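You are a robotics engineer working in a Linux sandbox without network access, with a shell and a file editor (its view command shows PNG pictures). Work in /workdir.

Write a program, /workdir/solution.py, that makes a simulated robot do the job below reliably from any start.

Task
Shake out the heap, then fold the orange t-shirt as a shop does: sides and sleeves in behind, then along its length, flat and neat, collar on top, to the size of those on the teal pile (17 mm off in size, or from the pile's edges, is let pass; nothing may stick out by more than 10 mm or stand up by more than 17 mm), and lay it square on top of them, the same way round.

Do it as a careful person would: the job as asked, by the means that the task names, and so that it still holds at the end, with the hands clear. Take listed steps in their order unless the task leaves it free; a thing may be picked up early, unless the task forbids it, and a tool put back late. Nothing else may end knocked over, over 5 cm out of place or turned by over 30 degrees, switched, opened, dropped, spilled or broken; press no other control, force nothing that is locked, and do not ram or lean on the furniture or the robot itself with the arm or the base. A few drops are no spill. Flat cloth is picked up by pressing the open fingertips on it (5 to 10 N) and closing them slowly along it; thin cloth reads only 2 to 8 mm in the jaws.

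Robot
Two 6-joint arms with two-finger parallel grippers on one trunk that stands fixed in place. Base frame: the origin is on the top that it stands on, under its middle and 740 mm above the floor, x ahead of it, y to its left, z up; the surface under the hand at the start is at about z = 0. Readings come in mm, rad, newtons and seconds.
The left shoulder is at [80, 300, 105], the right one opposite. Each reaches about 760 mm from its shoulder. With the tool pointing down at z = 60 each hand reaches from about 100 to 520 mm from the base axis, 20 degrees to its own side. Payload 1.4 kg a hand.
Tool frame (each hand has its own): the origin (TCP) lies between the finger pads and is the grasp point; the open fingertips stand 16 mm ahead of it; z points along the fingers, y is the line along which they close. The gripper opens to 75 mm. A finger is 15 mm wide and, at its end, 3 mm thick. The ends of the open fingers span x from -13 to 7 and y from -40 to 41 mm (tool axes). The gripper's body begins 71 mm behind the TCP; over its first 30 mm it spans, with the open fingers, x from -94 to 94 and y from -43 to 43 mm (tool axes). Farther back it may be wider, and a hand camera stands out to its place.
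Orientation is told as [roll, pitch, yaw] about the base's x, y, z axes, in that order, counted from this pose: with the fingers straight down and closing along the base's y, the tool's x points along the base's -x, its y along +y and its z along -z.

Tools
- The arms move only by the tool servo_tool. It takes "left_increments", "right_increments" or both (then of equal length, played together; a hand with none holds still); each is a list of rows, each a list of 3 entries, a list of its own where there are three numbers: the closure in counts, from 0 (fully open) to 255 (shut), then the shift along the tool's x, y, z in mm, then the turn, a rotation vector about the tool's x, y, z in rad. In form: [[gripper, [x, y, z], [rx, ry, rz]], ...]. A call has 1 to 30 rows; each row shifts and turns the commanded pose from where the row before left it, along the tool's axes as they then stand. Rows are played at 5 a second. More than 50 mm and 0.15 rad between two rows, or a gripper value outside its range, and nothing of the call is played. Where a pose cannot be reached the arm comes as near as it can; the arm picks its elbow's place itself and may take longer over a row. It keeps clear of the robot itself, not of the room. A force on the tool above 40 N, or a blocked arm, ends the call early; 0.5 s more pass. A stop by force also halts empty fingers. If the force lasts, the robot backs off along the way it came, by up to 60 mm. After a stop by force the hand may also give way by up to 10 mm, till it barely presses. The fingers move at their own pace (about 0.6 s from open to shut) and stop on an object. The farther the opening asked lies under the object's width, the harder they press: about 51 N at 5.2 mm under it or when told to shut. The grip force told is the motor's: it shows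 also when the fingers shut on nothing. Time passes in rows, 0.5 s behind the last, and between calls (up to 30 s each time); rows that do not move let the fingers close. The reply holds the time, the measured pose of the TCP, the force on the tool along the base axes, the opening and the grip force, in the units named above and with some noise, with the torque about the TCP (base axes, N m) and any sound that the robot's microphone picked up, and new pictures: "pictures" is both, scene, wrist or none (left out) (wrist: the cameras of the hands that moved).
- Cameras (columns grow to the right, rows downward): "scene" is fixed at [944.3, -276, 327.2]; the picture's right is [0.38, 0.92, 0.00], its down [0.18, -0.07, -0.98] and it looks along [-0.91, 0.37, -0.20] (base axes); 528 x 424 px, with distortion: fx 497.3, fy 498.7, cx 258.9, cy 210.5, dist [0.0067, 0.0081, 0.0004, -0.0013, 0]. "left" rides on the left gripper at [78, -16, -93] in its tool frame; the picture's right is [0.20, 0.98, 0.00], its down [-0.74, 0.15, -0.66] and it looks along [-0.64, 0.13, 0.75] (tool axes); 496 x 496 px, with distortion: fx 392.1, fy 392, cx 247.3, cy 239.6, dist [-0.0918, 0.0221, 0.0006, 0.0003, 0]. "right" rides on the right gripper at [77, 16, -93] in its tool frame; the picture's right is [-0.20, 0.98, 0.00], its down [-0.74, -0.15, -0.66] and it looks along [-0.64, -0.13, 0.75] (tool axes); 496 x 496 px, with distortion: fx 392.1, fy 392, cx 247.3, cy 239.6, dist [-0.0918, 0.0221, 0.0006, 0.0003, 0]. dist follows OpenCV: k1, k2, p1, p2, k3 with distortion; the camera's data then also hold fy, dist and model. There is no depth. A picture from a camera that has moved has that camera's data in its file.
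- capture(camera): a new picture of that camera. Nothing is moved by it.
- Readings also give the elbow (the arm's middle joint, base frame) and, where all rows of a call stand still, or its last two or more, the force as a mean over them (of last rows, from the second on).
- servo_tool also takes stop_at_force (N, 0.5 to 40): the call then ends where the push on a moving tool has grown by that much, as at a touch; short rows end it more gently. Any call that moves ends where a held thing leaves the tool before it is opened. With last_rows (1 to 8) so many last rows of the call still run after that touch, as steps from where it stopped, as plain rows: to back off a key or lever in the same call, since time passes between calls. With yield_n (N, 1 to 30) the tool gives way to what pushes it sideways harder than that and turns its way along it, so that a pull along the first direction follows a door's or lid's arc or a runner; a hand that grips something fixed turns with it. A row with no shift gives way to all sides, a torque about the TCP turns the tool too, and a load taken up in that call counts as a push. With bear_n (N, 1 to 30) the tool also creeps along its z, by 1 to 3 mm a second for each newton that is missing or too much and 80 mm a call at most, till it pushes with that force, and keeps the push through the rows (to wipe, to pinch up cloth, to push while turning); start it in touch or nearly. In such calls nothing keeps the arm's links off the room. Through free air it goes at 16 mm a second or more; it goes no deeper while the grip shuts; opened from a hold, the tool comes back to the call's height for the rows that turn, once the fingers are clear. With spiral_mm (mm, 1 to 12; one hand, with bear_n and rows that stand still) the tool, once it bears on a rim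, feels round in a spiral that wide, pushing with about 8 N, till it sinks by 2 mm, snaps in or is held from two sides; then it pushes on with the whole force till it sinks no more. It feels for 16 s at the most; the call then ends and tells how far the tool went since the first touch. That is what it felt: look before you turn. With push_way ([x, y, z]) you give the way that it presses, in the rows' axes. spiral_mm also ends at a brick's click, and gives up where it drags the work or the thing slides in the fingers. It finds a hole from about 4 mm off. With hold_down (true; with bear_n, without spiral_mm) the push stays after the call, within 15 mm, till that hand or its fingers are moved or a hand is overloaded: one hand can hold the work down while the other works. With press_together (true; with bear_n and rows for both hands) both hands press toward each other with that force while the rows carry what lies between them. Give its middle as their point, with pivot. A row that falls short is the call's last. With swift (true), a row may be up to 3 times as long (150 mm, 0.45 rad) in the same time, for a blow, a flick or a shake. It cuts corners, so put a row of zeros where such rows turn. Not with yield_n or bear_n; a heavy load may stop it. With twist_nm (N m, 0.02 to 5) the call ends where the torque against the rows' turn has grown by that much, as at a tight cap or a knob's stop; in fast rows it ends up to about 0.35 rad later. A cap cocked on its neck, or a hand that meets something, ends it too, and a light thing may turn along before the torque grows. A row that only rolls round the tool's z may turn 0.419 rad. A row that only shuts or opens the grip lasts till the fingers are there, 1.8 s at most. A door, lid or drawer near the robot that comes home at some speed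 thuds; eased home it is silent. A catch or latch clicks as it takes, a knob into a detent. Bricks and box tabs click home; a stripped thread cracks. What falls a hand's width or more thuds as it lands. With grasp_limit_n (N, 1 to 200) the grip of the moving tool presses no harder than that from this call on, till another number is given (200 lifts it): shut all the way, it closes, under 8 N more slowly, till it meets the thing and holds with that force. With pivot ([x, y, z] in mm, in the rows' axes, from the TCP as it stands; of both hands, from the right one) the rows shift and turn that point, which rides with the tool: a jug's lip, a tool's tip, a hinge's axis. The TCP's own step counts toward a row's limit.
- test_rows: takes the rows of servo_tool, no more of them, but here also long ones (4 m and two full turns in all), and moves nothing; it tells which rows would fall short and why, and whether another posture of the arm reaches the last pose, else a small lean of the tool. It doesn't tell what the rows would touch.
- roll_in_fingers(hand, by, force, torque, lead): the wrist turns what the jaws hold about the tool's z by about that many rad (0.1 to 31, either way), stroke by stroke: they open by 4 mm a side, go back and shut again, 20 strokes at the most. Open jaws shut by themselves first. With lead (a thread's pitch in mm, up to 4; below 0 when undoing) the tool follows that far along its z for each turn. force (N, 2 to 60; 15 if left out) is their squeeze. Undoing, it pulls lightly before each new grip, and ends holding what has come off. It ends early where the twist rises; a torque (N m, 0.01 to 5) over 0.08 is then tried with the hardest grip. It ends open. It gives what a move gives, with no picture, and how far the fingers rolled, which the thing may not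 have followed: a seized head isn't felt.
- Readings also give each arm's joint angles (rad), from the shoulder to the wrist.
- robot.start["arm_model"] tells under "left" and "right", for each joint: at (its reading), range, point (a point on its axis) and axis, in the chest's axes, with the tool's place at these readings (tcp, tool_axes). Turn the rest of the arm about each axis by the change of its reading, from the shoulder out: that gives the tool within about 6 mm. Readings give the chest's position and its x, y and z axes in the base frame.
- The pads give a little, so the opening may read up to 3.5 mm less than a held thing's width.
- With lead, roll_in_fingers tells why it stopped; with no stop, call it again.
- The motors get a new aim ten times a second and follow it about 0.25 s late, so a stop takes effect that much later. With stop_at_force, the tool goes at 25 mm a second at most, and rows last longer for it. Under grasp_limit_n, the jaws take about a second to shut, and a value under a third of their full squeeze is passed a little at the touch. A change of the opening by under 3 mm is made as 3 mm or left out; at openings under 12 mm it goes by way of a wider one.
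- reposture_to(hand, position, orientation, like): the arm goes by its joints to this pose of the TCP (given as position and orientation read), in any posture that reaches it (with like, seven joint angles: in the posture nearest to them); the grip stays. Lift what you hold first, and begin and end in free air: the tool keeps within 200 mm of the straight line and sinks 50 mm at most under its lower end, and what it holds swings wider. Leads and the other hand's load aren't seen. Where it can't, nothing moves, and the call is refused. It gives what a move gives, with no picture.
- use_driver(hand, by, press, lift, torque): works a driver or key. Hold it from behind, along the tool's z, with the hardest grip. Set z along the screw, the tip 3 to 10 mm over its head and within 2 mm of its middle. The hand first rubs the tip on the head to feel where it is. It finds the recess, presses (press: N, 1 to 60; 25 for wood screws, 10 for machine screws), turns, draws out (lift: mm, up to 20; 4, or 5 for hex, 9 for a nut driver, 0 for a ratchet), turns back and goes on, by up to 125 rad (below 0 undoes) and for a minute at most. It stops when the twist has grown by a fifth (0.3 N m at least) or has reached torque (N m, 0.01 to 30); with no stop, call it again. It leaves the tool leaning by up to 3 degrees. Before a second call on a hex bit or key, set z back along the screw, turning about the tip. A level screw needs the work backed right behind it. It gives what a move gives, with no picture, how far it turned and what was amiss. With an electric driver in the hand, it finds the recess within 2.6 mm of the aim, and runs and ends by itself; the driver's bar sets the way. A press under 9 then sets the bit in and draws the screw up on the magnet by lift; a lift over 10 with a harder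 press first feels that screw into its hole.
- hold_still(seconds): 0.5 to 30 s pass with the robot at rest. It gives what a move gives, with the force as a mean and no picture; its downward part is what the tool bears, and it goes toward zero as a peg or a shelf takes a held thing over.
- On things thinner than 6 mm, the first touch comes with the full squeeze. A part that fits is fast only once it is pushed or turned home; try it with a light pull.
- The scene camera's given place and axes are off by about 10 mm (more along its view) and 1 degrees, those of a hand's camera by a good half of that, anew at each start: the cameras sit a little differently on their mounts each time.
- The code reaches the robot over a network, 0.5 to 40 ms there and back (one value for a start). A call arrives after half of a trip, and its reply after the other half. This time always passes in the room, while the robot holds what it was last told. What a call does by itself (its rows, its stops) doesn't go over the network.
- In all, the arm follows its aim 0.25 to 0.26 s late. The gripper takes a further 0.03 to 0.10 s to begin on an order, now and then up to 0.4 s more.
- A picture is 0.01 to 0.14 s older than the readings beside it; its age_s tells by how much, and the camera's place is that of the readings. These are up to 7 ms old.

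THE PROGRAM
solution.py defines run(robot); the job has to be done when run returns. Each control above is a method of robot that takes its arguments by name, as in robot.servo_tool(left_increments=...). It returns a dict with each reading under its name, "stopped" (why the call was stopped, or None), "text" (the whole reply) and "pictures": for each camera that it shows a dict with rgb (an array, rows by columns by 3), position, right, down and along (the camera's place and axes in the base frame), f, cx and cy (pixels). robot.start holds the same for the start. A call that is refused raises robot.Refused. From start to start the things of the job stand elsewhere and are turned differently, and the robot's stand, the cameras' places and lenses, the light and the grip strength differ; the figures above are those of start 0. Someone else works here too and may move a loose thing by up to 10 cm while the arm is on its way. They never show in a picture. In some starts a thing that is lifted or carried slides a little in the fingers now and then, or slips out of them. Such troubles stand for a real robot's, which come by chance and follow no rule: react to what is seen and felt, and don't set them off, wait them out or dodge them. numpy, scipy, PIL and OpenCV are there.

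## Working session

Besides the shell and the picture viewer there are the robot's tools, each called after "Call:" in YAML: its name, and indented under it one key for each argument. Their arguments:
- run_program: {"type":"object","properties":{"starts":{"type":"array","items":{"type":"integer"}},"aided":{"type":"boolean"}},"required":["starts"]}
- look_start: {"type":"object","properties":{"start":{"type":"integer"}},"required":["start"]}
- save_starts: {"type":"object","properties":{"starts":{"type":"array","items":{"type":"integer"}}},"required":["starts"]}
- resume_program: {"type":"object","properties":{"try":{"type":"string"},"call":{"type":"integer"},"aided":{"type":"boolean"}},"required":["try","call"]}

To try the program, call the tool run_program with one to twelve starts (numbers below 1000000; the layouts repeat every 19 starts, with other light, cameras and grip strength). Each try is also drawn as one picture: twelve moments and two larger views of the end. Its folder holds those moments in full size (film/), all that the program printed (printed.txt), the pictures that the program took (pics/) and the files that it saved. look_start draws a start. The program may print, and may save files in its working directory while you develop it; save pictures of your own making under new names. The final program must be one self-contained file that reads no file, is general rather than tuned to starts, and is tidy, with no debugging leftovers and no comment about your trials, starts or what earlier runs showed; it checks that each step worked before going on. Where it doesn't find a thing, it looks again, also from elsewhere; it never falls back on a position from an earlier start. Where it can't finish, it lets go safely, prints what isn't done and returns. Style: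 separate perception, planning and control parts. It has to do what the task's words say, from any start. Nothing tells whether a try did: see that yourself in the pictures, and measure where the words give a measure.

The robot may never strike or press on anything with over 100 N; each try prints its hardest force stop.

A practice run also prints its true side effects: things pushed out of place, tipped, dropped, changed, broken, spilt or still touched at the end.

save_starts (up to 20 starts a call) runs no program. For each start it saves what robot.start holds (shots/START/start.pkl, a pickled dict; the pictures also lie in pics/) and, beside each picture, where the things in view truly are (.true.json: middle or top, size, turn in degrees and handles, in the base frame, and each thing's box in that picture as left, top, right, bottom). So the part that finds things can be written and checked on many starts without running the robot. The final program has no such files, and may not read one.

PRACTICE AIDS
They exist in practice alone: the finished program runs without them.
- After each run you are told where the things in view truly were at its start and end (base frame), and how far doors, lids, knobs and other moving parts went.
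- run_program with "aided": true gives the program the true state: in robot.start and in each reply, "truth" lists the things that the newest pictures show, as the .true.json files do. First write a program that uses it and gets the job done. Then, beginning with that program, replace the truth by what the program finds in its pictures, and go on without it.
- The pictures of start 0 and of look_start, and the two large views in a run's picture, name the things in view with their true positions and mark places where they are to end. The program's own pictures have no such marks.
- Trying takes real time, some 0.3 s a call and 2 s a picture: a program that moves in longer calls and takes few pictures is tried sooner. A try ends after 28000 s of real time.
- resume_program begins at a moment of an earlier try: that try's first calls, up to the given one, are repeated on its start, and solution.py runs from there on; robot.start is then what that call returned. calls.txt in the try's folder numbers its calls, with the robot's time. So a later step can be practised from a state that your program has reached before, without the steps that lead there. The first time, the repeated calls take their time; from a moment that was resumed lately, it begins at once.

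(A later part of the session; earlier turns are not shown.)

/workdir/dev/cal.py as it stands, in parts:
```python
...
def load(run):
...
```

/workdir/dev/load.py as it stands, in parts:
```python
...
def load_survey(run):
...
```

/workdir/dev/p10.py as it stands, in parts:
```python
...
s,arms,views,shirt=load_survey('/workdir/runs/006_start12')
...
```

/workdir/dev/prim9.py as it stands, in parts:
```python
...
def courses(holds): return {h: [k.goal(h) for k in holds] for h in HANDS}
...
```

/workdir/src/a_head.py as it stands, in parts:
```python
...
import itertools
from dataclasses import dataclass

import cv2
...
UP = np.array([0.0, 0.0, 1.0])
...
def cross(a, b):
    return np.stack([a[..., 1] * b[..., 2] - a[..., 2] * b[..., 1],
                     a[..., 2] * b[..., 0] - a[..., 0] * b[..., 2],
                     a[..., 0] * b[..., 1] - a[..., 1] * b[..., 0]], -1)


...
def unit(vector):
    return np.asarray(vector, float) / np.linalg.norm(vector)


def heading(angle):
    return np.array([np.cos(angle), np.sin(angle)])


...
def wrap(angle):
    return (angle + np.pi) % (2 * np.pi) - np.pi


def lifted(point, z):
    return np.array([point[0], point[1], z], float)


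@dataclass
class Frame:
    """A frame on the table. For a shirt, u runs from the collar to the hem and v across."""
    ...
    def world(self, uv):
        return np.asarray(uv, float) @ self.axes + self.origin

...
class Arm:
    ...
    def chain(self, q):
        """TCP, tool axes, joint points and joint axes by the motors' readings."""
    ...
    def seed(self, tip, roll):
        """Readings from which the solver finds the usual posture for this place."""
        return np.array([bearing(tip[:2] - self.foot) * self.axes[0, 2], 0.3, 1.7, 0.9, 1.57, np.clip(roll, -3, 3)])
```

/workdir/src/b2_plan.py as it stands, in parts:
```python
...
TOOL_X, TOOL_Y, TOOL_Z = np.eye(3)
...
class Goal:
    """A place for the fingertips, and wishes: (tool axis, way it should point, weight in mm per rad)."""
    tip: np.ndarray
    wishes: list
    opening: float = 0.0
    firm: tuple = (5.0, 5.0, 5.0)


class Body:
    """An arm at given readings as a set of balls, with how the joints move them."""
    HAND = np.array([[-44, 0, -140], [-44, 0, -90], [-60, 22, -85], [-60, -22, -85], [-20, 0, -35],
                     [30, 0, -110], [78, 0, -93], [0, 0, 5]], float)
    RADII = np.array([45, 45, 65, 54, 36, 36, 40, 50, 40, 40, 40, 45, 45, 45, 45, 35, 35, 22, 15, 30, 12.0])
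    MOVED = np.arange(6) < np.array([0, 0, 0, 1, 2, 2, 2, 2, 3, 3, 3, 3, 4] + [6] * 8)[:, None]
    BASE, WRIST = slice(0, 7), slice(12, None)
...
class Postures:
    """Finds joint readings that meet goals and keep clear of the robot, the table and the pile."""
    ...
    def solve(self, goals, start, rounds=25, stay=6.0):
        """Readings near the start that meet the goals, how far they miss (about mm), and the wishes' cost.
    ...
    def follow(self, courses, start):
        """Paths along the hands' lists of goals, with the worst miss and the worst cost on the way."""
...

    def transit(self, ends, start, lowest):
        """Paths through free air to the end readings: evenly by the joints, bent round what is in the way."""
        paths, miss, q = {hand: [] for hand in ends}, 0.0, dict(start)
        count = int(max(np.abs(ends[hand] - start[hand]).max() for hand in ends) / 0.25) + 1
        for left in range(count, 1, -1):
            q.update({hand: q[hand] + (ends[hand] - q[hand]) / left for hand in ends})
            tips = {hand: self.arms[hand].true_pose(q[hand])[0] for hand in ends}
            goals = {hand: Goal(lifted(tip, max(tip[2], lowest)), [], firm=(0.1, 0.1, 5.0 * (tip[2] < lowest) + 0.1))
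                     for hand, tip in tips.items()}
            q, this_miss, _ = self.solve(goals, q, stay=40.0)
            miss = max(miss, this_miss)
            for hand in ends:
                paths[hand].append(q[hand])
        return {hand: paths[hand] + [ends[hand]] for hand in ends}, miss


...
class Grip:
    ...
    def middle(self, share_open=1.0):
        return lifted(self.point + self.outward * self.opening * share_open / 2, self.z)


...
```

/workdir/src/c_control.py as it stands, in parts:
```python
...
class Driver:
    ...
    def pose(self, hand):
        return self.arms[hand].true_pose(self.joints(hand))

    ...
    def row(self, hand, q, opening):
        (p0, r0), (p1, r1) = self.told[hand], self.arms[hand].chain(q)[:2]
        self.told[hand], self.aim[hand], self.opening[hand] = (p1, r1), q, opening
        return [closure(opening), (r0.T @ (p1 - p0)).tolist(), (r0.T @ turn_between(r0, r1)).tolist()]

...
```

```bash
cd /workdir; cat src/d_survey.py src/x_dev.py dev/prim2.py dev/prim3.py dev/prim6.py dev/prim8.py; sed -n '/def slide2/,/^def plan_push/p' dev/prim7.py; cat dev/mk.sh
```

```text
def survey(driver, eyes):
    """Look over the table, find the flat shirt, and calibrate both arms on it."""
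    arms, views = driver.arms, []
    eyes.park(*HANDS)
    for swing in (-0.9, -0.35, 0.1):
        views += eyes.look_from({hand: np.r_[swing, -0.2, 1.45, Eyes.WRISTS[1]] for hand in HANDS})
    for hand, other in (HANDS, HANDS[::-1]):
        driver.travel({other: np.r_[-0.6, -0.2, 1.45, Eyes.WRISTS[1]]})
        views += eyes.look_from({hand: np.r_[0.6, -0.2, 1.45, Eyes.WRISTS[1]]})
    shirt, agreement = match_pattern(whole_table(views, CLOTH_Z))
    if shirt is None:
        raise Trouble("no orange shirt was found")
    corners = shirt.world([[410, 140], [410, -140], [120, 190], [120, -190]])
    for hand, other in (HANDS[::-1], HANDS):
        arm = arms[hand]
        eyes.park(other)
        reach = np.linalg.norm(corners - arm.foot, axis=1)
        for roll in (1, -1):
            for k in np.argsort(reach * -roll):
                if 230 < reach[k] < 700:
                    views.append(eyes.look_at(hand, corners[k], roll))
        for k in np.argsort(np.abs(reach - 440))[:2]:
            out = unit(corners[k] - arm.foot)
            tip = arm.foot + out * np.clip(reach[k] - 20, 260, 500)
            goal = Goal(lifted(tip, 130), [(TOOL_Y, cross(UP, lifted(out, 0)), 50), (TOOL_Z, unit(lifted(0.42 * out, -1)), 50)])
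            q, miss, _ = driver.postures.solve({hand: goal}, {hand: arm.seed(tip, 0.0)}, stay=1.0)
            if miss < 2 and reach[k] < 640:
                views += eyes.look_from(q)
    eyes.park(*HANDS)
    tips = {}
    for hand in HANDS:
        own = [view for view in views if view.arm is arms[hand]]
        mask, tips[hand] = find_fingers(own)
        eyes.fingers[hand] = grown(mask, 3)
        for view in own:
            view.labels[eyes.fingers[hand]] = HIDDEN
    shirt, misfit = calibrate(arms, views, tips, shirt)
    return shirt, misfit, agreement, views


import pickle, time, os, sys
np.set_printoptions(precision=1, suppress=True, linewidth=200)
T0 = time.time()
LOG = open('log.txt', 'w')
def say(*a):
    print(*a, file=LOG, flush=True)
def things(reply, name='orange'):
    t = reply.get('truth') or []
    t = t['things'] if isinstance(t, dict) else t
    return [x for x in t if name in x['name']]
_play = Driver.play
NCALL = [0]
def play(self, paths, *a, **k):
    ok = _play(self, paths, *a, **k)
    r = self.reply
    for h in paths:
        p, R = self.pose(h); c, _ = self.aimed(h)
        say(f"  [{NCALL[0]}] {sys._getframe(1).f_code.co_name + '<' + sys._getframe(2).f_code.co_name:18s} t={r['clock']:.1f} real={time.time()-T0:.0f} {h[0]} aim{c} off{p-c} z{np.round(R[:,2]*100).astype(int)} F{np.array(r[h+'_wrist_force'])} w={r[h+'_gripper_width']}", '' if ok else 'FAIL %s %s' % (r['stopped'], [x for x in r['text'].split('\n') if 'reach' in x]))
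    return ok
Driver.play = play
class Counted:
    def __init__(s, r): s.r = r; s.start = r.start; s.Refused = r.Refused
    def __getattr__(s, n):
        def f(*a, **k):
            NCALL[0] += 1
            return getattr(s.r, n)(*a, **k)
        return f
def tell(d, frame, tag):
    for x in things(d.reply):
        say(tag, 'own', np.c_[frame.local(np.array(x['own_corners'])), np.array(x['own_corners'])[:, 2]].round().astype(int).tolist(), 'neck', frame.local(x['neck']).round(), 'top', x['top_z'], 'open', x['lies_open'], {k: v for k, v in x.items() if k not in ('own_corners', 'neck', 'top_z', 'lies_open', 'corners', 'centre', 'name', 'box')})
def draw(views, frame, name, z=8, ur=(-60, 500), vr=(-300, 300)):
    t = TopView(views, frame, ur, vr, z, 1.0); im = t.rgb.copy()
    for v in (-94.5, 94.5): im[::6, int(v - vr[0])] = (0, 0, 255)
    for u in (0, 217, 434):
        if ur[0] < u < ur[1]: im[int(u - ur[0]), ::6] = (0, 0, 255)
    cv2.imwrite(name + '.png', im[..., ::-1])
import re
START = int(re.findall(r'start(\d+)', os.getcwd())[-1]) if 'start' in os.getcwd() else -1
def setup(robot):
    f = f'/workdir/cache/{START}.pkl'
    r = Counted(robot)
    if os.path.exists(f):
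        s, e, sh, fingers = pickle.load(open(f, 'rb'))
        now = robot.start; r.start = s
        d = Driver(r); eyes = Eyes(d); d.reply = now; eyes.fingers = fingers
        for h in HANDS: d.arms[h].errors = e[h]; d.take_up(h); d.opening[h] = 75. if d.width(h) > 20 else 0.
        shirt = Frame(*sh)
        if now['clock'] == 0: eyes.park(*HANDS)
    else:
        d = Driver(r); eyes = Eyes(d)
        shirt, misfit, agree, views = survey(d, eyes)
        pickle.dump((robot.start, {h: d.arms[h].errors for h in HANDS}, (shirt.origin, shirt.angle), eyes.fingers), open(f, 'wb'))
    return d, eyes, shirt
def snap(d, name, *cams):
    for c in cams:
        cv2.imwrite(f'{name}_{c}.png', d.robot.capture(camera=c)['pictures'][c]['rgb'][..., ::-1])
def overview(d, eyes, shirt, name, z=8):
    V = []
    for h, pts in (('left', [(110, 90), (340, 90)]), ('right', [(110, -90), (340, -90)])):
        for p in pts: V.append(eyes.look_at(h, shirt.world(p), 1))
        eyes.park(h)
    draw(V, shirt, name, z); tell(d, shirt, name)
    return V
LINE = 94.5
def hover(d, eyes, h, g, q, z=55):
    tool = d.arms[h].true_pose(q[h])[1]
    wishes = [(TOOL_Y, unit(tool[:, 1] * [1, 1, 0]), 200), (TOOL_Z, tool[:, 2], 30)]
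    above, _, _ = d.postures.solve({h: Goal(g.middle() + z * UP, wishes)}, {**d.aim, **q})
    return eyes.look_from({h: above[h]})[0]
def pinch(d, grips, q, force=7., rows=6, lead=8.):
    P = d.postures
    tools = {h: d.arms[h].true_pose(q[h])[1] for h in grips}
    wishes = {h: [(TOOL_Y, unit(tools[h][:, 1] * [1, 1, 0]), 200), (TOOL_Z, tools[h][:, 2], 30)] for h in grips}
    ok = d.follow({h: [Goal(g.middle() + z * UP, wishes[h], g.opening) for z in (50, 35, 14)] for h, g in grips.items()})
    fix = {h: 0.7 * (g.middle() - d.pose(h)[0]) * [1, 1, 0] for h, g in grips.items()}
    shares = np.r_[1, np.linspace(1, 0, rows + 1)[1:], 0]
    paths, miss, _ = P.follow({h: [Goal(g.middle(s) + fix[h] - lifted(g.outward * lead * (s < 1), 0), wishes[h], g.opening * s) for s in shares] for h, g in grips.items()}, d.aim)
    press = {h: [(d.arms[h].pressing(x, force), w) for x, w in paths[h]] for h in grips}
    ok &= d.play({h: paths[h][:1] + press[h][:1] * 2 for h in grips}, 'wrist')
    landed = {}
    for h, g in grips.items():
        tip, tool = d.pose(h)
        landed[h] = tip[:2] - g.outward * d.width(h) / 2
        e = landed[h] - g.point
        say('   landed', h, 'out', round(e @ g.outward, 1), 'side', round(cross(lifted(g.outward, 0), lifted(e, 0))[2], 1), 'tipz', round(tip[2], 1), 'level', round(tool[2, 1], 3))
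    ok &= d.play({h: press[h][1:] for h in grips}, 'wrist')
    shift = {h: d.pose(h)[0][:2] - landed[h] for h in grips}
    say('   shift', shift, 'miss', miss, ok, [d.width(h) for h in grips])
    return landed, shift
def arc(start, end, H, swing, toward, lean, k, z0=4, z1=14, bulge=np.zeros(2)):
    out = []
    for s in np.linspace(0, 1, k + 1)[1:]:
        t = np.pi * s; a = (1 - np.cos(t)) / 2
        out.append(Waypoint(lifted(start + a * (end - start) + bulge * np.sin(t), z0 + (z1 - z0) * s + H * np.sin(t)), swing * a, lifted(np.tan(lean * s) * toward, -1)))
    return out
def carrying(tool, line, course):
    held = tool.T @ lifted(line, 0)
    return [Goal(w.tip, [(held, lifted(heading(bearing(line) + w.swing), 0), 40), (TOOL_Z, unit(w.pointing), 20)]) for w in course]
def fold_part(d, eyes, shirt, sg, h, name, g, n, anchor, radius, span=36, H=45, lean=.7, du=0., dv=0., bulge=0., back=(30, 15), look=True, z1=14):
    m = np.array([1, sg]); g, n, anchor = np.array(g, float) * m, unit(n) * m, np.array(anchor, float) * m
    part = shirt
    if look:
        V = [eyes.look_at(h, shirt.world(anchor - [0, 30 * sg]), 1)]
        part, agree = find_part(V, shirt, anchor, radius, 70, .7); draw(V, shirt, name + '_before')
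        say(name, 'part', shirt.local(part.world(anchor)) - anchor, round(part.angle - shirt.angle, 2), round(agree, 2))
    line = n if abs(n[0]) > abs(n[1]) else np.array([n[1], -n[0]])
    def plan(part, uv, start, k):
        end = shirt.world([uv[0] + du, sg * (2 * LINE + 10 + dv) - uv[1]])
        swing = wrap(bearing((line * [1, -1]) @ shirt.axes) - bearing(line @ part.axes))
        return arc(start, end, H, swing, sg * ((n * [-1, 1] * sg if abs(n[1]) > .7 else [0, 1]) @ shirt.axes), lean, k, z1=z1, bulge=bulge * shirt.axes[0])
    def grip(part):
        G = Grip(part.world(g), n @ part.axes, span)
        cost, q = plan_grips(d.postures, {h: G}, line @ part.axes, {h: plan(part, g, G.point, 5)}, d.aim)
        say(name, 'plan cost', cost)
        if q is None: raise Trouble('no plan')
        return G, q
    G, q = grip(part)
    v = hover(d, eyes, h, G, q)
    near, agree = find_part([v], part, anchor, radius, 14, .12, cell=1.0)
    say(name, 'near', part.local(near.world(anchor)) - anchor, round(near.angle - part.angle, 2), round(agree, 2))
    if agree > .2:
        part = near; G = Grip(part.world(g), n @ part.axes, span)
    landed, shift = pinch(d, {h: G}, q); tell(d, shirt, name + ' pinched'); w = d.width(h)
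    course = plan(part, part.local(landed[h]), d.pose(h)[0][:2], 14)
    C = carrying(d.pose(h)[1], line @ part.axes, course)
    d.follow({h: C[:7]}, 'wrist'); tell(d, shirt, name + ' top')
    d.follow({h: C[7:]}, 'wrist'); tell(d, shirt, name + ' over'); w = (w, d.width(h))
    d.play({h: d.still(h, 2, 26)})
    away = -unit(np.array(course[-1].pointing)[:2]) if lean else -sg * shirt.axes[1]
    p = d.aimed(h)[0] + lifted(back[0] * away, back[1])
    d.follow({h: d.straight(h, p, 3) + d.straight(h, p + 45 * UP, 1)}, 'wrist'); tell(d, shirt, name + ' left')
    return w
def label(name, txt):
    im = cv2.imread(name + '.png')
    for k, t in enumerate(txt.split('|')): cv2.putText(im, t, (5, 500 + 25 * k), 0, 0.7, (255, 0, 0), 2)
    cv2.imwrite(name + '.png', im)
def widths(V, frame, z=8, us=(20, 60, 120, 200, 280, 350, 420)):
    t = TopView(V, frame, (-60, 500), (-300, 300), z, 2.0); b = t.blob(ORANGE)
    return [(int(t.v[b[int((u + 60) / 2)]].min()), int(t.v[b[int((u + 60) / 2)]].max())) if b[int((u + 60) / 2)].any() else None for u in us]
def stand(d, h, p, across, z, opening):
    g = Grip(np.array(p) - across * opening / 4, across, opening, z)
    cost, q = plan_grips(d.postures, {h: g}, across, {h: [Waypoint(g.middle(.5))]}, d.aim)
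    tool = d.arms[h].true_pose(q[h])[1]
    return q, [(TOOL_Y, unit(tool[:, 1] * [1, 1, 0]), 200), (TOOL_Z, tool[:, 2], 30)]
def pat(d, h, points, across, force=8., opening=40., z=6, high=50):
    q, wishes = stand(d, h, points[0], across, z, opening)
    a, _, _ = d.postures.solve({h: Goal(lifted(points[0], high + 20), wishes)}, {**d.aim, **q})
    d.travel({h: a[h]}, {h: opening})
    for p in points:
        paths, _, _ = d.postures.follow({h: [Goal(lifted(p, k), wishes, opening) for k in (high, z + 15, z)]}, d.aim)
        P = paths[h]
        d.play({h: P + [(d.arms[h].pressing(P[-1][0], force), opening)] * 2})
        d.play({h: P[::-1][1:]})
def slide(d, h, a, b, across, force=4., opening=70., z=8, swing=0., n=10):
    q, wishes = stand(d, h, a, across, z, opening)
    top, _, _ = d.postures.solve({h: Goal(lifted(a, z + 70), wishes)}, {**d.aim, **q})
    d.travel({h: top[h]}, {h: opening})
    d.follow({h: [Goal(lifted(a, z + k), wishes, opening) for k in (45, 20)]})
    G = [Goal(lifted(a + t * (b - a), z), [(TOOL_Y, turn(UP * swing * t) @ wishes[0][1], 200), wishes[1]], opening) for t in np.r_[0, 0, np.linspace(0, 1, n + 1), 1]]
    paths, _, _ = d.postures.follow({h: G}, d.aim)
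    d.play({h: [(d.arms[h].pressing(x, force), w) for x, w in paths[h]]}, 'both')
    d.follow({h: d.straight(h, d.pose(h)[0] + 70 * UP, 3)}, 'both')
def status(d, f, tag):
    x = things(d.robot.capture(camera='scene'))[0]
    say(tag, 'top', x['top_z'], 'mean', x['centre'][2], 'centre', f.local(x['centre']).round(), 'neck', f.local(x['neck']).round(), 'own', np.c_[f.local(np.array(x['own_corners'])), np.array(x['own_corners'])[:, 2]].round().astype(int).tolist())
def measure(V, frame, z=10):
    t = TopView(V, frame, (-100, 520), (-250, 250), z, 2.0); b = t.blob(ORANGE)
    rows = np.nonzero(b.sum(1) > 25)[0]; rows = rows[len(rows) // 8: -len(rows) // 8]
    mid = np.array([t.v[b[r]][[0, -1]].mean() for r in rows]); k, c = np.polyfit(t.u[rows], mid, 1)
    f = Frame(frame.world([0, c]), frame.angle + np.arctan(k)); p = f.local(frame.world(t.uv[b]))
    u0, u1 = np.percentile(p[:, 0], [.1, 99.5]); w = np.median(b[rows].sum(1)) * 2
    return Frame(f.world([u0, 0]), f.angle), u1 - u0, w
def pile_truth(d):
    x = max(things(d.robot.capture(camera='scene'), 'teal') or things(d.robot.start, 'teal'), key=lambda x: x['centre'][2])
    a = np.radians(x['yaw'] - 90)
    return Frame(np.array(x['centre'][:2]) - 114.5 * heading(a), a)
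def grab(d, eyes, grips, line, courses, force=7.):
    cost, q = plan_grips(d.postures, grips, line, courses, d.aim); say('plan cost', cost)
    if q is None: raise Trouble('no plan')
    above = {}
    for h, g in grips.items():
        tool = d.arms[h].true_pose(q[h])[1]
        above[h] = Goal(g.middle() + 65 * UP, [(TOOL_Y, unit(tool[:, 1] * [1, 1, 0]), 200), (TOOL_Z, tool[:, 2], 30)])
    a, _, _ = d.postures.solve(above, {**d.aim, **q})
    d.travel({h: a[h] for h in grips}, {h: g.opening for h, g in grips.items()})
    return pinch(d, grips, q, force)
def hem_up(d, eyes, f, L, jobs, H=130, lean=.5):
    grips = {h: Grip(f.world([L - 7 - 38, v]), f.axes[0], 38, 4) for h, v in jobs.items()}
    def course(h, uv, start, k): return arc(start, f.world([2 * 229 - 15 - uv[0], uv[1]]), H, 0, f.axes[0], lean, k, z0=6, z1=30)
    landed, shift = grab(d, eyes, grips, f.axes[1], {h: course(h, f.local(g.point), g.point, 5) for h, g in grips.items()})
    tell(d, f, 'hem pinched')
    C = {h: carrying(d.pose(h)[1], f.axes[1], course(h, f.local(landed[h]), d.pose(h)[0][:2], 20)) for h in jobs}
    d.follow({h: c[:10] for h, c in C.items()}, 'both'); tell(d, f, 'hem top')
    d.follow({h: c[10:] for h, c in C.items()}, 'both'); tell(d, f, 'hem over')
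    d.play({h: d.still(h, 2, 28) for h in jobs})
    d.follow({h: d.straight(h, d.aimed(h)[0] + lifted(-25 * f.axes[0], 20), 3) + d.straight(h, d.aimed(h)[0] + lifted(-25 * f.axes[0], 70), 1) for h in jobs}, 'both')
    eyes.park(*jobs)
def free_posture(d, h, tip):
    arm = d.arms[h]; out = unit(tip[:2] - arm.foot)
    wishes = [(TOOL_Y, cross(UP, lifted(out, 0)), 60), (TOOL_Z, -UP, 20)]
    q, miss, cost = d.postures.solve({h: Goal(tip, wishes)}, {**d.aim, h: arm.seed(tip, 0.)}, stay=1.)
    return q[h], 10 * miss + cost
def pat2(d, eyes, points, z=3., high=45., force=6., opening=20., hands=HANDS):
    costs = {h: sum(min(free_posture(d, h, lifted(p, z))[1], 100) for p in points) for h in hands}
    h = min(costs, key=costs.get); path = []
    for p in points:
        low, cost = free_posture(d, h, lifted(p, z))
        if cost > 40: say('   skip pat', p, cost); continue
        tool = d.arms[h].true_pose(low)[1]; wishes = [(TOOL_Y, tool[:, 1], 60), (TOOL_Z, tool[:, 2], 20)]
        mid, top = (d.postures.solve({h: Goal(lifted(p, z + k), wishes)}, {h: low})[0][h] for k in (high * .45, high))
        press = d.arms[h].pressing(low, force)
        path += [(q, opening) for q in (top, top, mid, press, press, mid, top)]
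    d.travel({h: path[0][0]}, {h: opening}, lowest=z + high + 25)
    d.play({h: path})
    return h
def fold_side(d, eyes, shirt, sg, h, name, at=.35, span=24, margin=4, H=50, lean=.7, du=-12., bulge=30., line_v=LINE, z1=14, back=(45, 5), wide=40):
    m = np.array([1, sg]); n = unit([.54, .84]) * m; anchor = np.array([125., 225]) * m
    g = (np.array([97, 261.]) + at * np.array([89, -57.])) * m - (span + margin) * n
    line = np.array([n[1], -n[0]])
    def plan(part, body, uv, start, k):
        v = sg * (2 * line_v + 10) - uv[1]
        swing = wrap(bearing((line * [1, -1]) @ body.axes) - bearing(line @ part.axes))
        return arc(start, body.world([uv[0] + du, v]), H, swing, (n * [-1, 1]) @ body.axes, lean, k, z1=z1, bulge=bulge * body.axes[0])
    G = Grip(shirt.world(g), n @ shirt.axes, span)
    cost, q = plan_grips(d.postures, {h: G}, line @ shirt.axes, {h: plan(shirt, shirt, g, G.point, 5)}, d.aim)
    say(name, 'plan cost', cost)
    if q is None: raise Trouble('no plan')
    part, agree = find_part([hover(d, eyes, h, G, q)], shirt, anchor, 75, 24, .2, cell=1.0)
    say(name, 'near', shirt.local(part.world(anchor)) - anchor, round(part.angle - shirt.angle, 2), round(agree, 2))
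    G = Grip(part.world(g), n @ part.axes, span)
    landed, shift = pinch(d, {h: G}, q); w = d.width(h)
    course = plan(part, Frame(shirt.origin + shift[h], shirt.angle), part.local(landed[h]), d.pose(h)[0][:2], 16)
    d.follow({h: carrying(d.pose(h)[1], line @ part.axes, course)}, 'wrist'); w = (w, d.width(h))
    let_go(d, [h], -(n * [-1, 1]) @ shirt.axes, wide, back)
    return w
def let_go(d, hs, way, wide, back):
    d.play({h: d.still(h, 2, wide) for h in hs})
    p = {h: d.aimed(h)[0] + lifted(back[0] * way, back[1]) for h in hs}
    d.follow({h: d.straight(h, p[h], 4) + d.straight(h, p[h] + 50 * UP, 1) for h in hs})
def hem_up(d, eyes, f, L, jobs, H=130, lean=.5, span=26, drag=45, to=-5., wide=40, back=(40, 5)):
    grips = {h: Grip(f.world([L - 5 - span, v]), f.axes[0], span, 3) for h, v in jobs.items()}
    def course(h, uv, start, k):
        out = start + drag * f.axes[0]
        return [Waypoint(lifted(start + t * drag * f.axes[0], 6 + 10 * t)) for t in np.linspace(0, 1, k // 5 + 1)[1:]] + arc(out, f.world([to + drag + L - uv[0], uv[1]]), H, 0, f.axes[0], lean, k, z0=16, z1=28)
    landed, shift = grab(d, eyes, grips, f.axes[1], {h: course(h, f.local(g.point), g.point, 5) for h, g in grips.items()})
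    C = {h: carrying(d.pose(h)[1], f.axes[1], course(h, f.local(landed[h]), d.pose(h)[0][:2], 20)) for h in jobs}
    d.follow({h: c[:14] for h, c in C.items()}, 'both'); tell(d, f, 'hem top')
    d.follow({h: c[14:] for h, c in C.items()}, 'both'); tell(d, f, 'hem over')
    let_go(d, list(jobs), -f.axes[0], wide, back)
    eyes.park(*jobs)
def transfer(d, eyes, f, L, pile, h='left', span=32, margin=-4, H=272, us=-35., ue=212., dip=15., power=1.5, back=(40, 5), lean=.5, hang=215.):
    arm = d.arms[h]
    g = Grip(f.world([L - margin - span, 0]), f.axes[0], span, 4)
    def course(start, k, sw):
        a = f.world([L - 70, 0]) - arm.foot; b = pile.world([us, 0]) - arm.foot
        ra, rb, ta, tb = np.linalg.norm(a), np.linalg.norm(b), bearing(a), bearing(b)
        out = [Waypoint(np.r_[start + (a + arm.foot - start) * t, 6 + (H - 6) * t]) for t in np.linspace(0, 1, k + 1)[1:]]
        out += [Waypoint(lifted(arm.foot + (ra + t * (rb - ra)) * heading(ta + t * (tb - ta)), H), sw * t) for t in np.linspace(0, 1, 2 * k + 1)[1:]]
        z0 = 42 + hang - dip
        out += [Waypoint(lifted(pile.world([us, 0]), H + t * (z0 - H)), sw) for t in np.linspace(0, 1, k // 3 + 1)[1:]]
        for t in np.linspace(0, np.pi / 2, 5 * k // 3 + 1)[1:]:
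            s, c = np.sin(t), np.cos(t); r = (s ** power + abs(c) ** power) ** (-1 / power)
            out.append(Waypoint(lifted(pile.world([us + (ue - us) * s * r, 0]), 56 + (z0 - 56) * c * r), sw, lifted(-lean * s * pile.axes[0], -1)))
        return out
    sw = wrap(pile.angle - f.angle) + np.pi
    grab(d, eyes, {h: g}, f.axes[1], {h: course(g.point, 3, sw)}, 8); tell(d, f, 'fold pinched')
    C = carrying(d.pose(h)[1], f.axes[1], course(d.pose(h)[0][:2], 12, sw))
    for a, b in ((0, 12), (12, 36), (36, 40), (40, 46), (46, 52), (52, 60)):
        d.follow({h: C[a:b]}, 'both'); tell(d, pile, 'carry%d tip %s' % (b, np.r_[pile.local(d.pose(h)[0]), d.pose(h)[0][2]].round()))
        say('      neck z', [x['neck'][2] for x in things(d.reply)])
    let_go(d, [h], pile.axes[0], 45, back)
def shift_pile(d, eyes, pile, move):
    c = pile.world([114, 0]); slide(d, 'left', c, c + move, pile.axes[1], z=42)
    eyes.look_at('left', c + move, 1)
    x = things(d.reply, 'teal'); say('pile', [(k['centre'], k['yaw']) for k in x], 'wanted', c + move)
    x = max(x, key=lambda x: x['centre'][2]); a = np.radians(x['yaw'] - 90)
    return Frame(np.array(x['centre'][:2]) - 114.5 * heading(a), a)
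def tilted(d, h, g, q, tilt):
    tool = d.arms[h].true_pose(q[h])[1]; s = np.sign(tool[:2, 1] @ g.outward)
    return [(TOOL_Y, s * lifted(g.outward * np.cos(tilt), -np.sin(tilt)), 200), (TOOL_Z, tool[:, 2], 20)]
def grab2(d, eyes, grips, line, courses, force=7., tilt=.2, lead=8., rows=8):
    cost, q = plan_grips(d.postures, grips, line, courses, d.aim); say('plan cost', cost)
    if q is None: raise Trouble('no plan')
    P = d.postures; wishes = {h: tilted(d, h, g, q, tilt) for h, g in grips.items()}
    a, _, _ = P.solve({h: Goal(g.middle() + 75 * UP, wishes[h]) for h, g in grips.items()}, {**d.aim, **q})
    d.travel({h: a[h] for h in grips}, {h: g.opening for h, g in grips.items()}, lowest=90)
    ok = d.follow({h: [Goal(g.middle() + z * UP, wishes[h], g.opening) for z in (55, 40, 28, 22)] for h, g in grips.items()})
    fix = {h: 0.7 * (g.middle() - d.pose(h)[0]) * [1, 1, 0] for h, g in grips.items()}
    shares = np.r_[1, np.linspace(1, 0, rows + 1)[1:], 0]
    paths, miss, _ = P.follow({h: [Goal(g.middle(s) + fix[h] - lifted(g.outward * lead * (s < 1), 0), wishes[h], g.opening * s) for s in shares] for h, g in grips.items()}, d.aim)
    press = {h: [(d.arms[h].pressing(x, force), w) for x, w in paths[h]] for h in grips}
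    ok &= d.play({h: [((paths[h][0][0] + d.aim[h]) / 2, paths[h][0][1])] + paths[h][:1] + press[h][:1] * 2 for h in grips}, 'both')
    landed = {}
    for h, g in grips.items():
        tip, tool = d.pose(h); landed[h] = tip[:2] - g.outward * d.width(h) / 2; e = landed[h] - g.point
        say('   landed', h, 'out', round(e @ g.outward, 1), 'side', round(cross(lifted(g.outward, 0), lifted(e, 0))[2], 1), 'tipz', round(tip[2], 1), 'level', round(tool[2, 1], 3))
    ok &= d.play({h: press[h][1:] for h in grips}, 'both')
    shift = {h: d.pose(h)[0][:2] - landed[h] for h in grips}
    say('   shift', shift, 'miss', miss, ok, [d.width(h) for h in grips])
    return landed, shift
def transfer2(d, eyes, f, L, W, pile, inset=18., span=40, margin=6, edge=12., us=255., close=226., power=1.6, back=(40, 5), lean=.6, tilt=.2, force=8., wide=45, zend=60):
    """f: u from the neck points to the closed end; pile: u from its collar edge."""
    side = dict(zip(HANDS, (1, -1))); v = W / 2 - inset
    grips = {h: Grip(f.world([edge - margin + span, -sg * v]), -f.axes[0], span, 4) for h, sg in side.items()}
    sw = wrap(pile.angle - f.angle - np.pi); hang = L - (edge - margin + span); H = 42 + hang + 35; ue = close - hang
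    def course(h, start, k):
        y = side[h] * (v + 1); a, b = f.world([110, 0]), pile.world([us, 0])
        out = [Waypoint(np.r_[start + (f.world([110, -y]) - start) * t, 8 + (H - 8) * t]) for t in np.linspace(0, 1, k + 1)[1:]]
        out += [Waypoint(lifted(Frame(a + t * (b - a), pile.angle - sw * (1 - t)).world([0, y]), H), sw * t) for t in np.linspace(0, 1, k + 1)[1:]]
        z0 = 42 + hang
        out += [Waypoint(lifted(pile.world([us, y]), H + t * (z0 - H)), sw) for t in np.linspace(0, 1, k // 3 + 1)[1:]]
        for t in np.linspace(0, np.pi / 2, 5 * k // 3 + 1)[1:]:
            s, c = np.sin(t), np.cos(t); r = (s ** power + abs(c) ** power) ** (-1 / power)
            out.append(Waypoint(lifted(pile.world([us + (ue - us) * s * r, y]), zend + (z0 - zend) * c * r), sw, lifted(np.tan(lean * s) * pile.axes[0], -1)))
        return out
    grab2(d, eyes, grips, f.axes[1], {h: course(h, g.point, 3) for h, g in grips.items()}, force, tilt); tell(d, f, 'open pinched')
    C = {h: carrying(d.pose(h)[1], f.axes[1], course(h, d.pose(h)[0][:2], 12)) for h in HANDS}
    for a, b in ((0, 12), (12, 28), (28, 38), (38, 48)):
        d.follow({h: C[h][a:b] for h in HANDS}, 'both'); tell(d, pile, 'carry%d tips %s' % (b, [np.r_[pile.local(d.pose(h)[0]), d.pose(h)[0][2]].round() for h in HANDS]))
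        say('      neck z', [x['neck'][2] for x in things(d.reply)], [x['centre'] for x in things(d.reply)], [d.width(h) for h in HANDS])
    let_go(d, list(HANDS), -pile.axes[0], wide, back)
    eyes.park(*HANDS)
def pat2(d, eyes, points, z=3., high=45., force=6., opening=20., hands=HANDS):
    costs = {h: sum(min(free_posture(d, h, lifted(p, z))[1], 100) for p in points) for h in hands}
    h = min(costs, key=costs.get); path = []
    for p in points:
        low, cost = free_posture(d, h, lifted(p, z))
        if cost > 40: say('   skip pat', p, cost); continue
        tool = d.arms[h].true_pose(low)[1]; wishes = [(TOOL_Y, tool[:, 1], 60), (TOOL_Z, tool[:, 2], 20)]
        near, mid, top = (d.postures.solve({h: Goal(lifted(p, z + k), wishes)}, {h: low})[0][h] for k in (6, high * .45, high))
        press = d.arms[h].pressing(low, force)
        path += [(q, opening) for q in (top, top, mid, near, press, press, mid, top)]
    d.travel({h: path[0][0]}, {h: opening}, lowest=z + high + 25)
    d.play({h: path})
    return h
def spread(d, eyes, grips, force=6., tilt=-.03, rows=8, high=45):
    line = next(iter(grips.values())).outward; line = np.array([-line[1], line[0]])
    cost, q = plan_grips(d.postures, grips, line, {h: [Waypoint(g.middle(0))] for h, g in grips.items()}, d.aim); say('spread cost', cost)
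    if q is None: return
    P = d.postures; wishes = {h: tilted(d, h, g, q, tilt) for h, g in grips.items()}
    a, _, _ = P.solve({h: Goal(g.middle(0) + (high + 20) * UP, wishes[h]) for h, g in grips.items()}, {**d.aim, **q})
    d.travel({h: a[h] for h in grips}, {h: 0 for h in grips}, lowest=high + 20 + max(g.z for g in grips.values()))
    shares = np.r_[0, 0, np.linspace(0, 1, rows + 1)[1:], 1]
    paths, miss, _ = P.follow({h: [Goal(g.middle(0) + z * UP, wishes[h], 0) for z in (high, high * .6, high * .3, 5)] + [Goal(g.middle(s), wishes[h], g.opening * s) for s in shares] + [Goal(g.middle() + z * UP, wishes[h], g.opening) for z in (10, 30, high + 15)] for h, g in grips.items()}, d.aim)
    d.play({h: paths[h][:4] + [(d.arms[h].pressing(x, force), w) for x, w in paths[h][4:-3]] + paths[h][-3:] for h in grips})
def slide2(d, h, a, b, z=8, force=4., opening=70.):
    """a, b: frames whose origin is the place pressed."""
    sw = b.angle - a.angle
    n = int(max(np.linalg.norm(b.origin - a.origin) / 12, abs(sw) / .09)) + 2
    way = [(a.origin + min(1, 1.5 * t) * (b.origin - a.origin), sw * np.clip((t - .15) / .85, 0, 1)) for t in np.linspace(0, 1, n)]
    best = np.inf, None
    for ang in np.arange(0, 2 * np.pi, np.pi / 6):
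        arm = d.arms[h]; roll = wrap(ang - np.pi / 2 - bearing(a.origin - arm.foot)) * arm.axes[5, 2]
        if abs(roll) > 2.1: continue
        G = lambda k: [Goal(lifted(p, z), [(TOOL_Y, lifted(heading(ang + s), 0), 150), (TOOL_Z, -UP, 20)], opening) for p, s in way[::k] + way[-1:]]
        q, miss, cost = d.postures.solve({h: G(1)[0]}, {**d.aim, h: arm.seed(a.origin, roll)}, stay=1.)
        paths, miss, cost = d.postures.follow({h: G(4)}, q)
        total = 10 * miss + cost + 3 * max(abs(x[5]) for x, _ in paths[h])
        if total < best[0]: best = total, q, G(1)
    say('slide cost', best[0]); _, q, G = best
    top = d.postures.solve({h: Goal(G[0].tip + 75 * UP, G[0].wishes)}, q)[0]
    d.travel({h: top[h]}, {h: opening}, lowest=z + 70)
    d.follow({h: [Goal(G[0].tip + k * UP, G[0].wishes, opening) for k in (50, 25)]})
    paths, _, _ = d.postures.follow({h: G[:1] * 2 + G + G[-1:]}, d.aim)
    d.play({h: [(d.arms[h].pressing(x, force), w) for x, w in paths[h]]})
    d.follow({h: [Goal(G[-1].tip + k * UP, G[-1].wishes, opening) for k in (10, 40, 75)]})
HALF = np.array([114.5, 94.5])
def pushed(pile, f, w, s):
    t = w * s
    return Frame(pile.world(s * (np.sinc(t / np.pi) * f + np.sin(t / 2) * np.sinc(t / 2 / np.pi) * np.array([-f[1], f[0]]))), pile.angle + t)
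def plan_push(d, pile, target, rho=95.):
#!/bin/bash
cd /workdir; cat src/a_head.py src/b_percept.py src/b2_plan.py src/c_control.py src/d_survey.py src/x_dev.py "$@" > solution.py; python3 -m py_compile solution.py; date
```

```bash
cd /workdir; python3 - <<'EOF'
import re
s=open('src/a_head.py').read()
s=s.replace("from dataclasses import dataclass\n","from dataclasses import dataclass, replace\n")
open('src/a_head.py','w').write(s)
s=open('src/b2_plan.py').read()
i=s.index("@dataclass\nclass Grip")
open('dev/old_grip.py','w').write(s[i:])
s=s[:i].rstrip()+'\n'
s=s.replace('''    firm: tuple = (5.0, 5.0, 5.0)
''','''    firm: tuple = (5.0, 5.0, 5.0)

    def shifted(self, offset):
        return replace(self, tip=self.tip + offset)

    def flipped(self):
        """The same goal with the two fingers changed over."""
        return replace(self, wishes=[(axis * [-1, -1, 1], way, weight) for axis, way, weight in self.wishes])
''')
s=s.replace('''    def transit(self''','''    def search(self, courses, others, limit=300.0):
        """The best way to begin these courses: its cost, its readings, and the hands that do it flipped."""
        options = {hand: self.beginnings(hand, course, limit) for hand, course in courses.items()}
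        best = np.inf, None, ()
        for choice in sorted(itertools.product(*options.values()), key=lambda parts: max(p[0] for p in parts)):
            if max(part[0] for part in choice) < best[0]:
                start = {**others, **{hand: part[1] for hand, part in zip(courses, choice)}}
                flipped = [hand for hand, part in zip(courses, choice) if part[2]]
                paths, miss, cost = self.follow({hand: [goal.flipped() if hand in flipped else goal for goal in course]
                                                 for hand, course in courses.items()}, start)
                if 10 * miss + cost < best[0]:
                    best = 10 * miss + cost, {hand: path[0][0] for hand, path in paths.items()}, flipped
        return best

    def beginnings(self, hand, course, limit):
        """Ways for one hand alone to begin a course: (cost, readings, flipped)."""
        arm, first, found = self.arms[hand], course[0], []
        rough = replace(first, wishes=[wish for wish in first.wishes if wish[0][2]])
        q = self.solve({hand: rough}, {hand: arm.seed(first.tip, 0.0)}, stay=1.0)[0][hand]
        _, tool, _, axes = arm.chain(q)
        for flipped in (False, True):
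            goals = [goal.flipped() if flipped else goal for goal in course]
            axis, way, _ = next(wish for wish in goals[0].wishes if not wish[0][2])
            roll = wrap(q[5] + np.arctan2(cross(tool @ axis, way) @ axes[5], (tool @ axis) @ way))
            if abs(roll) < 2.7:
                start, miss, cost = self.solve({hand: goals[0]}, {hand: np.r_[q[:5], roll]}, 40, stay=1.0)
                if 10 * miss + cost < limit:
                    _, miss, cost = self.follow({hand: goals}, start)
                    found.append((10 * miss + cost, start[hand], flipped))
        return [option for option in found if option[0] < limit]

    def transit(self''')
open('src/b2_plan.py','w').write(s)
EOF
cat > src/b3_moves.py <<'EOF'


# ---------------------------------------------------------------- planning: the hands' courses

SIDES = {"left": 1, "right": -1}


@dataclass
class Jaws:
    """A hand at a side edge of a piece of cloth (side: 1 toward +v, -1 toward -v).

    The tips are at u, z, and v out from the middle. The fingers lean from straight down toward
    the middle, and roll about their own axis. They turn toward +u by toe within the plane of
    the pads, and by skew about the vertical.
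    """
    frame: Frame
    side: int
    u: float
    v: float
    z: float
    lean: float
    roll: float = 0.0
    toe: float = 0.0
    skew: float = 0.0
    opening: float = 0.0

    def goal(self):
        along, across = Frame(self.frame.origin, self.frame.angle + self.side * self.skew).axes
        ahead, inward = lifted(along, 0), lifted(-self.side * across, 0)
        pointing = np.sin(self.lean) * inward - np.cos(self.lean) * UP
        pointing = np.cos(self.toe) * pointing + np.sin(self.toe) * ahead
        closing = np.cos(self.lean) * inward + np.sin(self.lean) * UP
        closing = -self.side * (np.cos(self.roll) * closing - np.sin(self.roll) * ahead)
        return Goal(lifted(self.frame.world([self.u, self.side * self.v]), self.z),
                    [(TOOL_Z, pointing, 30), (TOOL_Y, unit(closing - pointing * (closing @ pointing)), 60)],
                    self.opening)

    def moved(self, out=0.0, up=0.0):
        """Drawn back along the fingers till it is so much farther out, and raised."""
        return replace(self, u=self.u - out * np.tan(self.skew), v=self.v + out, z=self.z + up)

    def opened(self, opening):
        """At another opening, with the lower fingertip in the same place."""
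        half = (opening - self.opening) / 2
        return replace(self.moved(-half * np.cos(self.lean) * np.cos(self.skew), half * np.sin(self.lean)),
                       opening=opening)

    def toward(self, other, steps):
        """Even steps from here to another pose."""
        def numbers(jaws, angle):
            return np.r_[jaws.frame.origin, angle, jaws.u, jaws.v, jaws.z,
                         jaws.lean, jaws.roll, jaws.toe, jaws.skew, jaws.opening]

        angle = self.frame.angle
        ends = numbers(self, angle), numbers(other, angle + wrap(other.frame.angle - angle))
        return [Jaws(Frame(row[:2], row[2]), self.side, *row[3:]) for row in np.linspace(*ends, steps + 1)[1:]]


def goals_of(poses):
    return {hand: [jaws.goal() for jaws in course] for hand, course in poses.items()}


def collar_course(held, length, steps, height=185.0, beyond=30.0, power=1.6):
    """From the grip at a shoulder, over in an arch to the hem, rolling with the cloth."""
    end, course = length + beyond - held.u, []
    for angle in np.linspace(0, np.pi, steps + 1)[1:]:
        shape, foot = (2.0, held.z) if angle < np.pi / 2 else (power, 26.0)
        way = heading(angle) / np.linalg.norm(heading(angle), shape)
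        course.append(replace(held, u=held.u + (end - held.u) * (1 - way[0]) / 2, z=foot + (height - foot) * way[1],
                              lean=np.interp(angle, [0, 1.57, 3.14], [held.lean, 1.2, 1.15]),
                              roll=np.interp(angle, [0, 1.57, 2.3, 3.14], [np.pi, 1.57, 1.1, 0.1]),
                              toe=held.toe * max(0.0, 1 - angle / 1.57)))
    return course
EOF
cat dev/load.py; cat dev/p10.py; cat dev/layouts.py
```

```text
import sys,pickle,os
src=''.join(open('/workdir/src/'+f).read() for f in('a_head.py','b_percept.py','b2_plan.py','c_control.py','d_survey.py'))
exec(src)
np.set_printoptions(precision=1, suppress=True, linewidth=200)
def load_survey(run):
    s,V,e,sh,f=pickle.load(open(run+'/survey.pkl','rb'))
    arms={h:Arm(s['arm_model'][h],np.array(s['chest position'])) for h in HANDS}
    for h in HANDS: arms[h].errors=e[h]
    views=[]
    for rgb,lab,lens,dist,given,post,h in V:
        v=View.__new__(View);v.rgb,v.labels,v.lens,v.distortion,v.given,v.posture,v.arm=rgb,lab,lens,dist,given,post,arms[h];views.append(v)
    return s,arms,views,Frame(*sh)
exec(open('/workdir/dev/load.py').read()); exec(open('/workdir/dev/prim10.py').read())
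s,arms,views,shirt=load_survey('/workdir/runs/006_start12')
np.set_printoptions(precision=2, suppress=True, linewidth=200)
P=Postures(arms)
for x in (200,230,260,300,360,420):
  for lean in (.45,.7,.95,1.2):
    out=''
    for toe in (0,-.3,-.6):
        k=Jaws(Frame(np.array([x,0.]),0.),1,0,100,1,lean,np.pi,toe).opened(54); h='left'; g=k.goal()
        q,miss,cost=P.solve({h:g},{h: np.r_[P.arms[h].seed(g.tip, .3)[:4], .8, -1.9]},stay=1.,rounds=40)
        dev=[np.degrees(np.arccos(np.clip(arms[h].true_pose(q[h])[1]@a_@w,-1,1))) for a_,w,_ in g.wishes]
        out+=f' | {miss:.1f} {np.round(dev)} J6 {q[h][5]:.2f}'
    print(x,lean,out)
import json,glob,numpy as np
L={}
for s in range(19):
    th={}
    for f in glob.glob(f'/workdir/shots/{s}/pics/*.true.json'):
        t=json.load(open(f)); t=t['things'] if isinstance(t,dict) else t
        for x in t: th[(x['name'],round(x['centre'][2]/10))]=x
    sh=[x for k,x in th.items() if 'orange' in k[0]]; pl=sorted([x for k,x in th.items() if 'teal' in k[0]],key=lambda x:-x['centre'][2])
    L[s]=(sh[0] if sh else None,pl[0] if pl else None)
if __name__=='__main__':
  for s,(sh,p) in L.items():
    o=np.array(sh['own_corners'])[:,:2]; n=np.array(sh['neck'][:2]); d=(o[0]+o[1])/2-n; a=np.degrees(np.arctan2(d[1],d[0]))
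    out=f'{s:2d} neck {n} ang {a:5.0f}'
    if p:
        c=np.array(p['centre'][:2]); y=np.radians(p['yaw']-90); e=np.array([np.cos(y),np.sin(y)]); w=np.array([-e[1],e[0]])
        for F in ([60,300],[60,-300]):
            out+=f" | pile {c} {p['yaw']-90:4.0f}" if F[1]>0 else ' | R'
            out+=' collar %3.0f fold %3.0f left %3.0f right %3.0f'%tuple(np.linalg.norm(q-F) for q in (c-114*e,c+114*e,c+94*w,c-94*w))
    print(out)
```

```bash
cd /workdir; sed -i "s/'b2_plan.py',/'b2_plan.py','b3_moves.py',/" dev/load.py; sed -i 's#src/b2_plan.py#src/b2_plan.py src/b3_moves.py#' dev/mk.sh
cat > dev/p11.py <<'EOF'
exec(open('/workdir/dev/load.py').read())
import time
s,arms,views,shirt=load_survey('/workdir/runs/006_start12')
P=Postures(arms)
def cost(x,y,a,lean,toe,uc=48):
    f=Frame(np.array([x,y],float),a); f=Frame(f.world([-16.5,0]),a)
    J={}
    for h,s in SIDES.items():
        k=Jaws(f,s,uc,92,1,lean,np.pi,toe).opened(40); held=replace(k,z=24,v=72,opening=0)
        J[h]=[k,held]+collar_course(held,440,8)
    return P.search(goals_of(J),{})
for lean,toe in ((.4,0),(.4,-.2),(.25,0)):
  print('lean',lean,'toe',toe)
  for x in (75,100,125,150):
    t=time.time(); print(x,[[int(min(999,cost(x,y,a,lean,toe)[0])) for a in (-.15,0,.15)] for y in (-75,-50,-25,0)],round(time.time()-t,1))
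EOF
python3 dev/p11.py
```

```text
lean 0.4 toe 0
75 [[20, 27, 32], [22, 26, 20], [17, 15, 15], [11, 13, 12]] 2.4
100 [[29, 30, 29], [29, 23, 14], [14, 19, 8], [9, 10, 9]] 2.3
125 [[26, 24, 18], [19, 13, 10], [12, 13, 3], [8, 6, 7]] 2.0
150 [[18, 15, 74], [13, 8, 11], [11, 5, 6], [6, 1, 5]] 2.0
lean 0.4 toe -0.2
75 [[31, 27, 30], [25, 15, 23], [15, 11, 7], [10, 13, 10]] 2.3
100 [[27, 26, 66], [16, 11, 10], [16, 7, 5], [10, 4, 9]] 2.1
125 [[61, 20, 70], [12, 7, 12], [10, 3, 8], [9, 1, 7]] 2.0
150 [[14, 25, 74], [9, 9, 15], [10, 6, 12], [11, 6, 11]] 2.0
lean 0.25 toe 0
75 [[19, 22, 23], [20, 19, 19], [13, 13, 16], [11, 9, 10]] 2.4
100 [[19, 26, 17], [19, 14, 11], [11, 14, 9], [14, 4, 10]] 2.3
125 [[61, 13, 11], [13, 21, 4], [9, 4, 2], [5, 1, 3]] 2.2
150 [[12, 8, 10], [12, 4, 6], [6, 1, 5], [5, 1, 4]] 2.0
```

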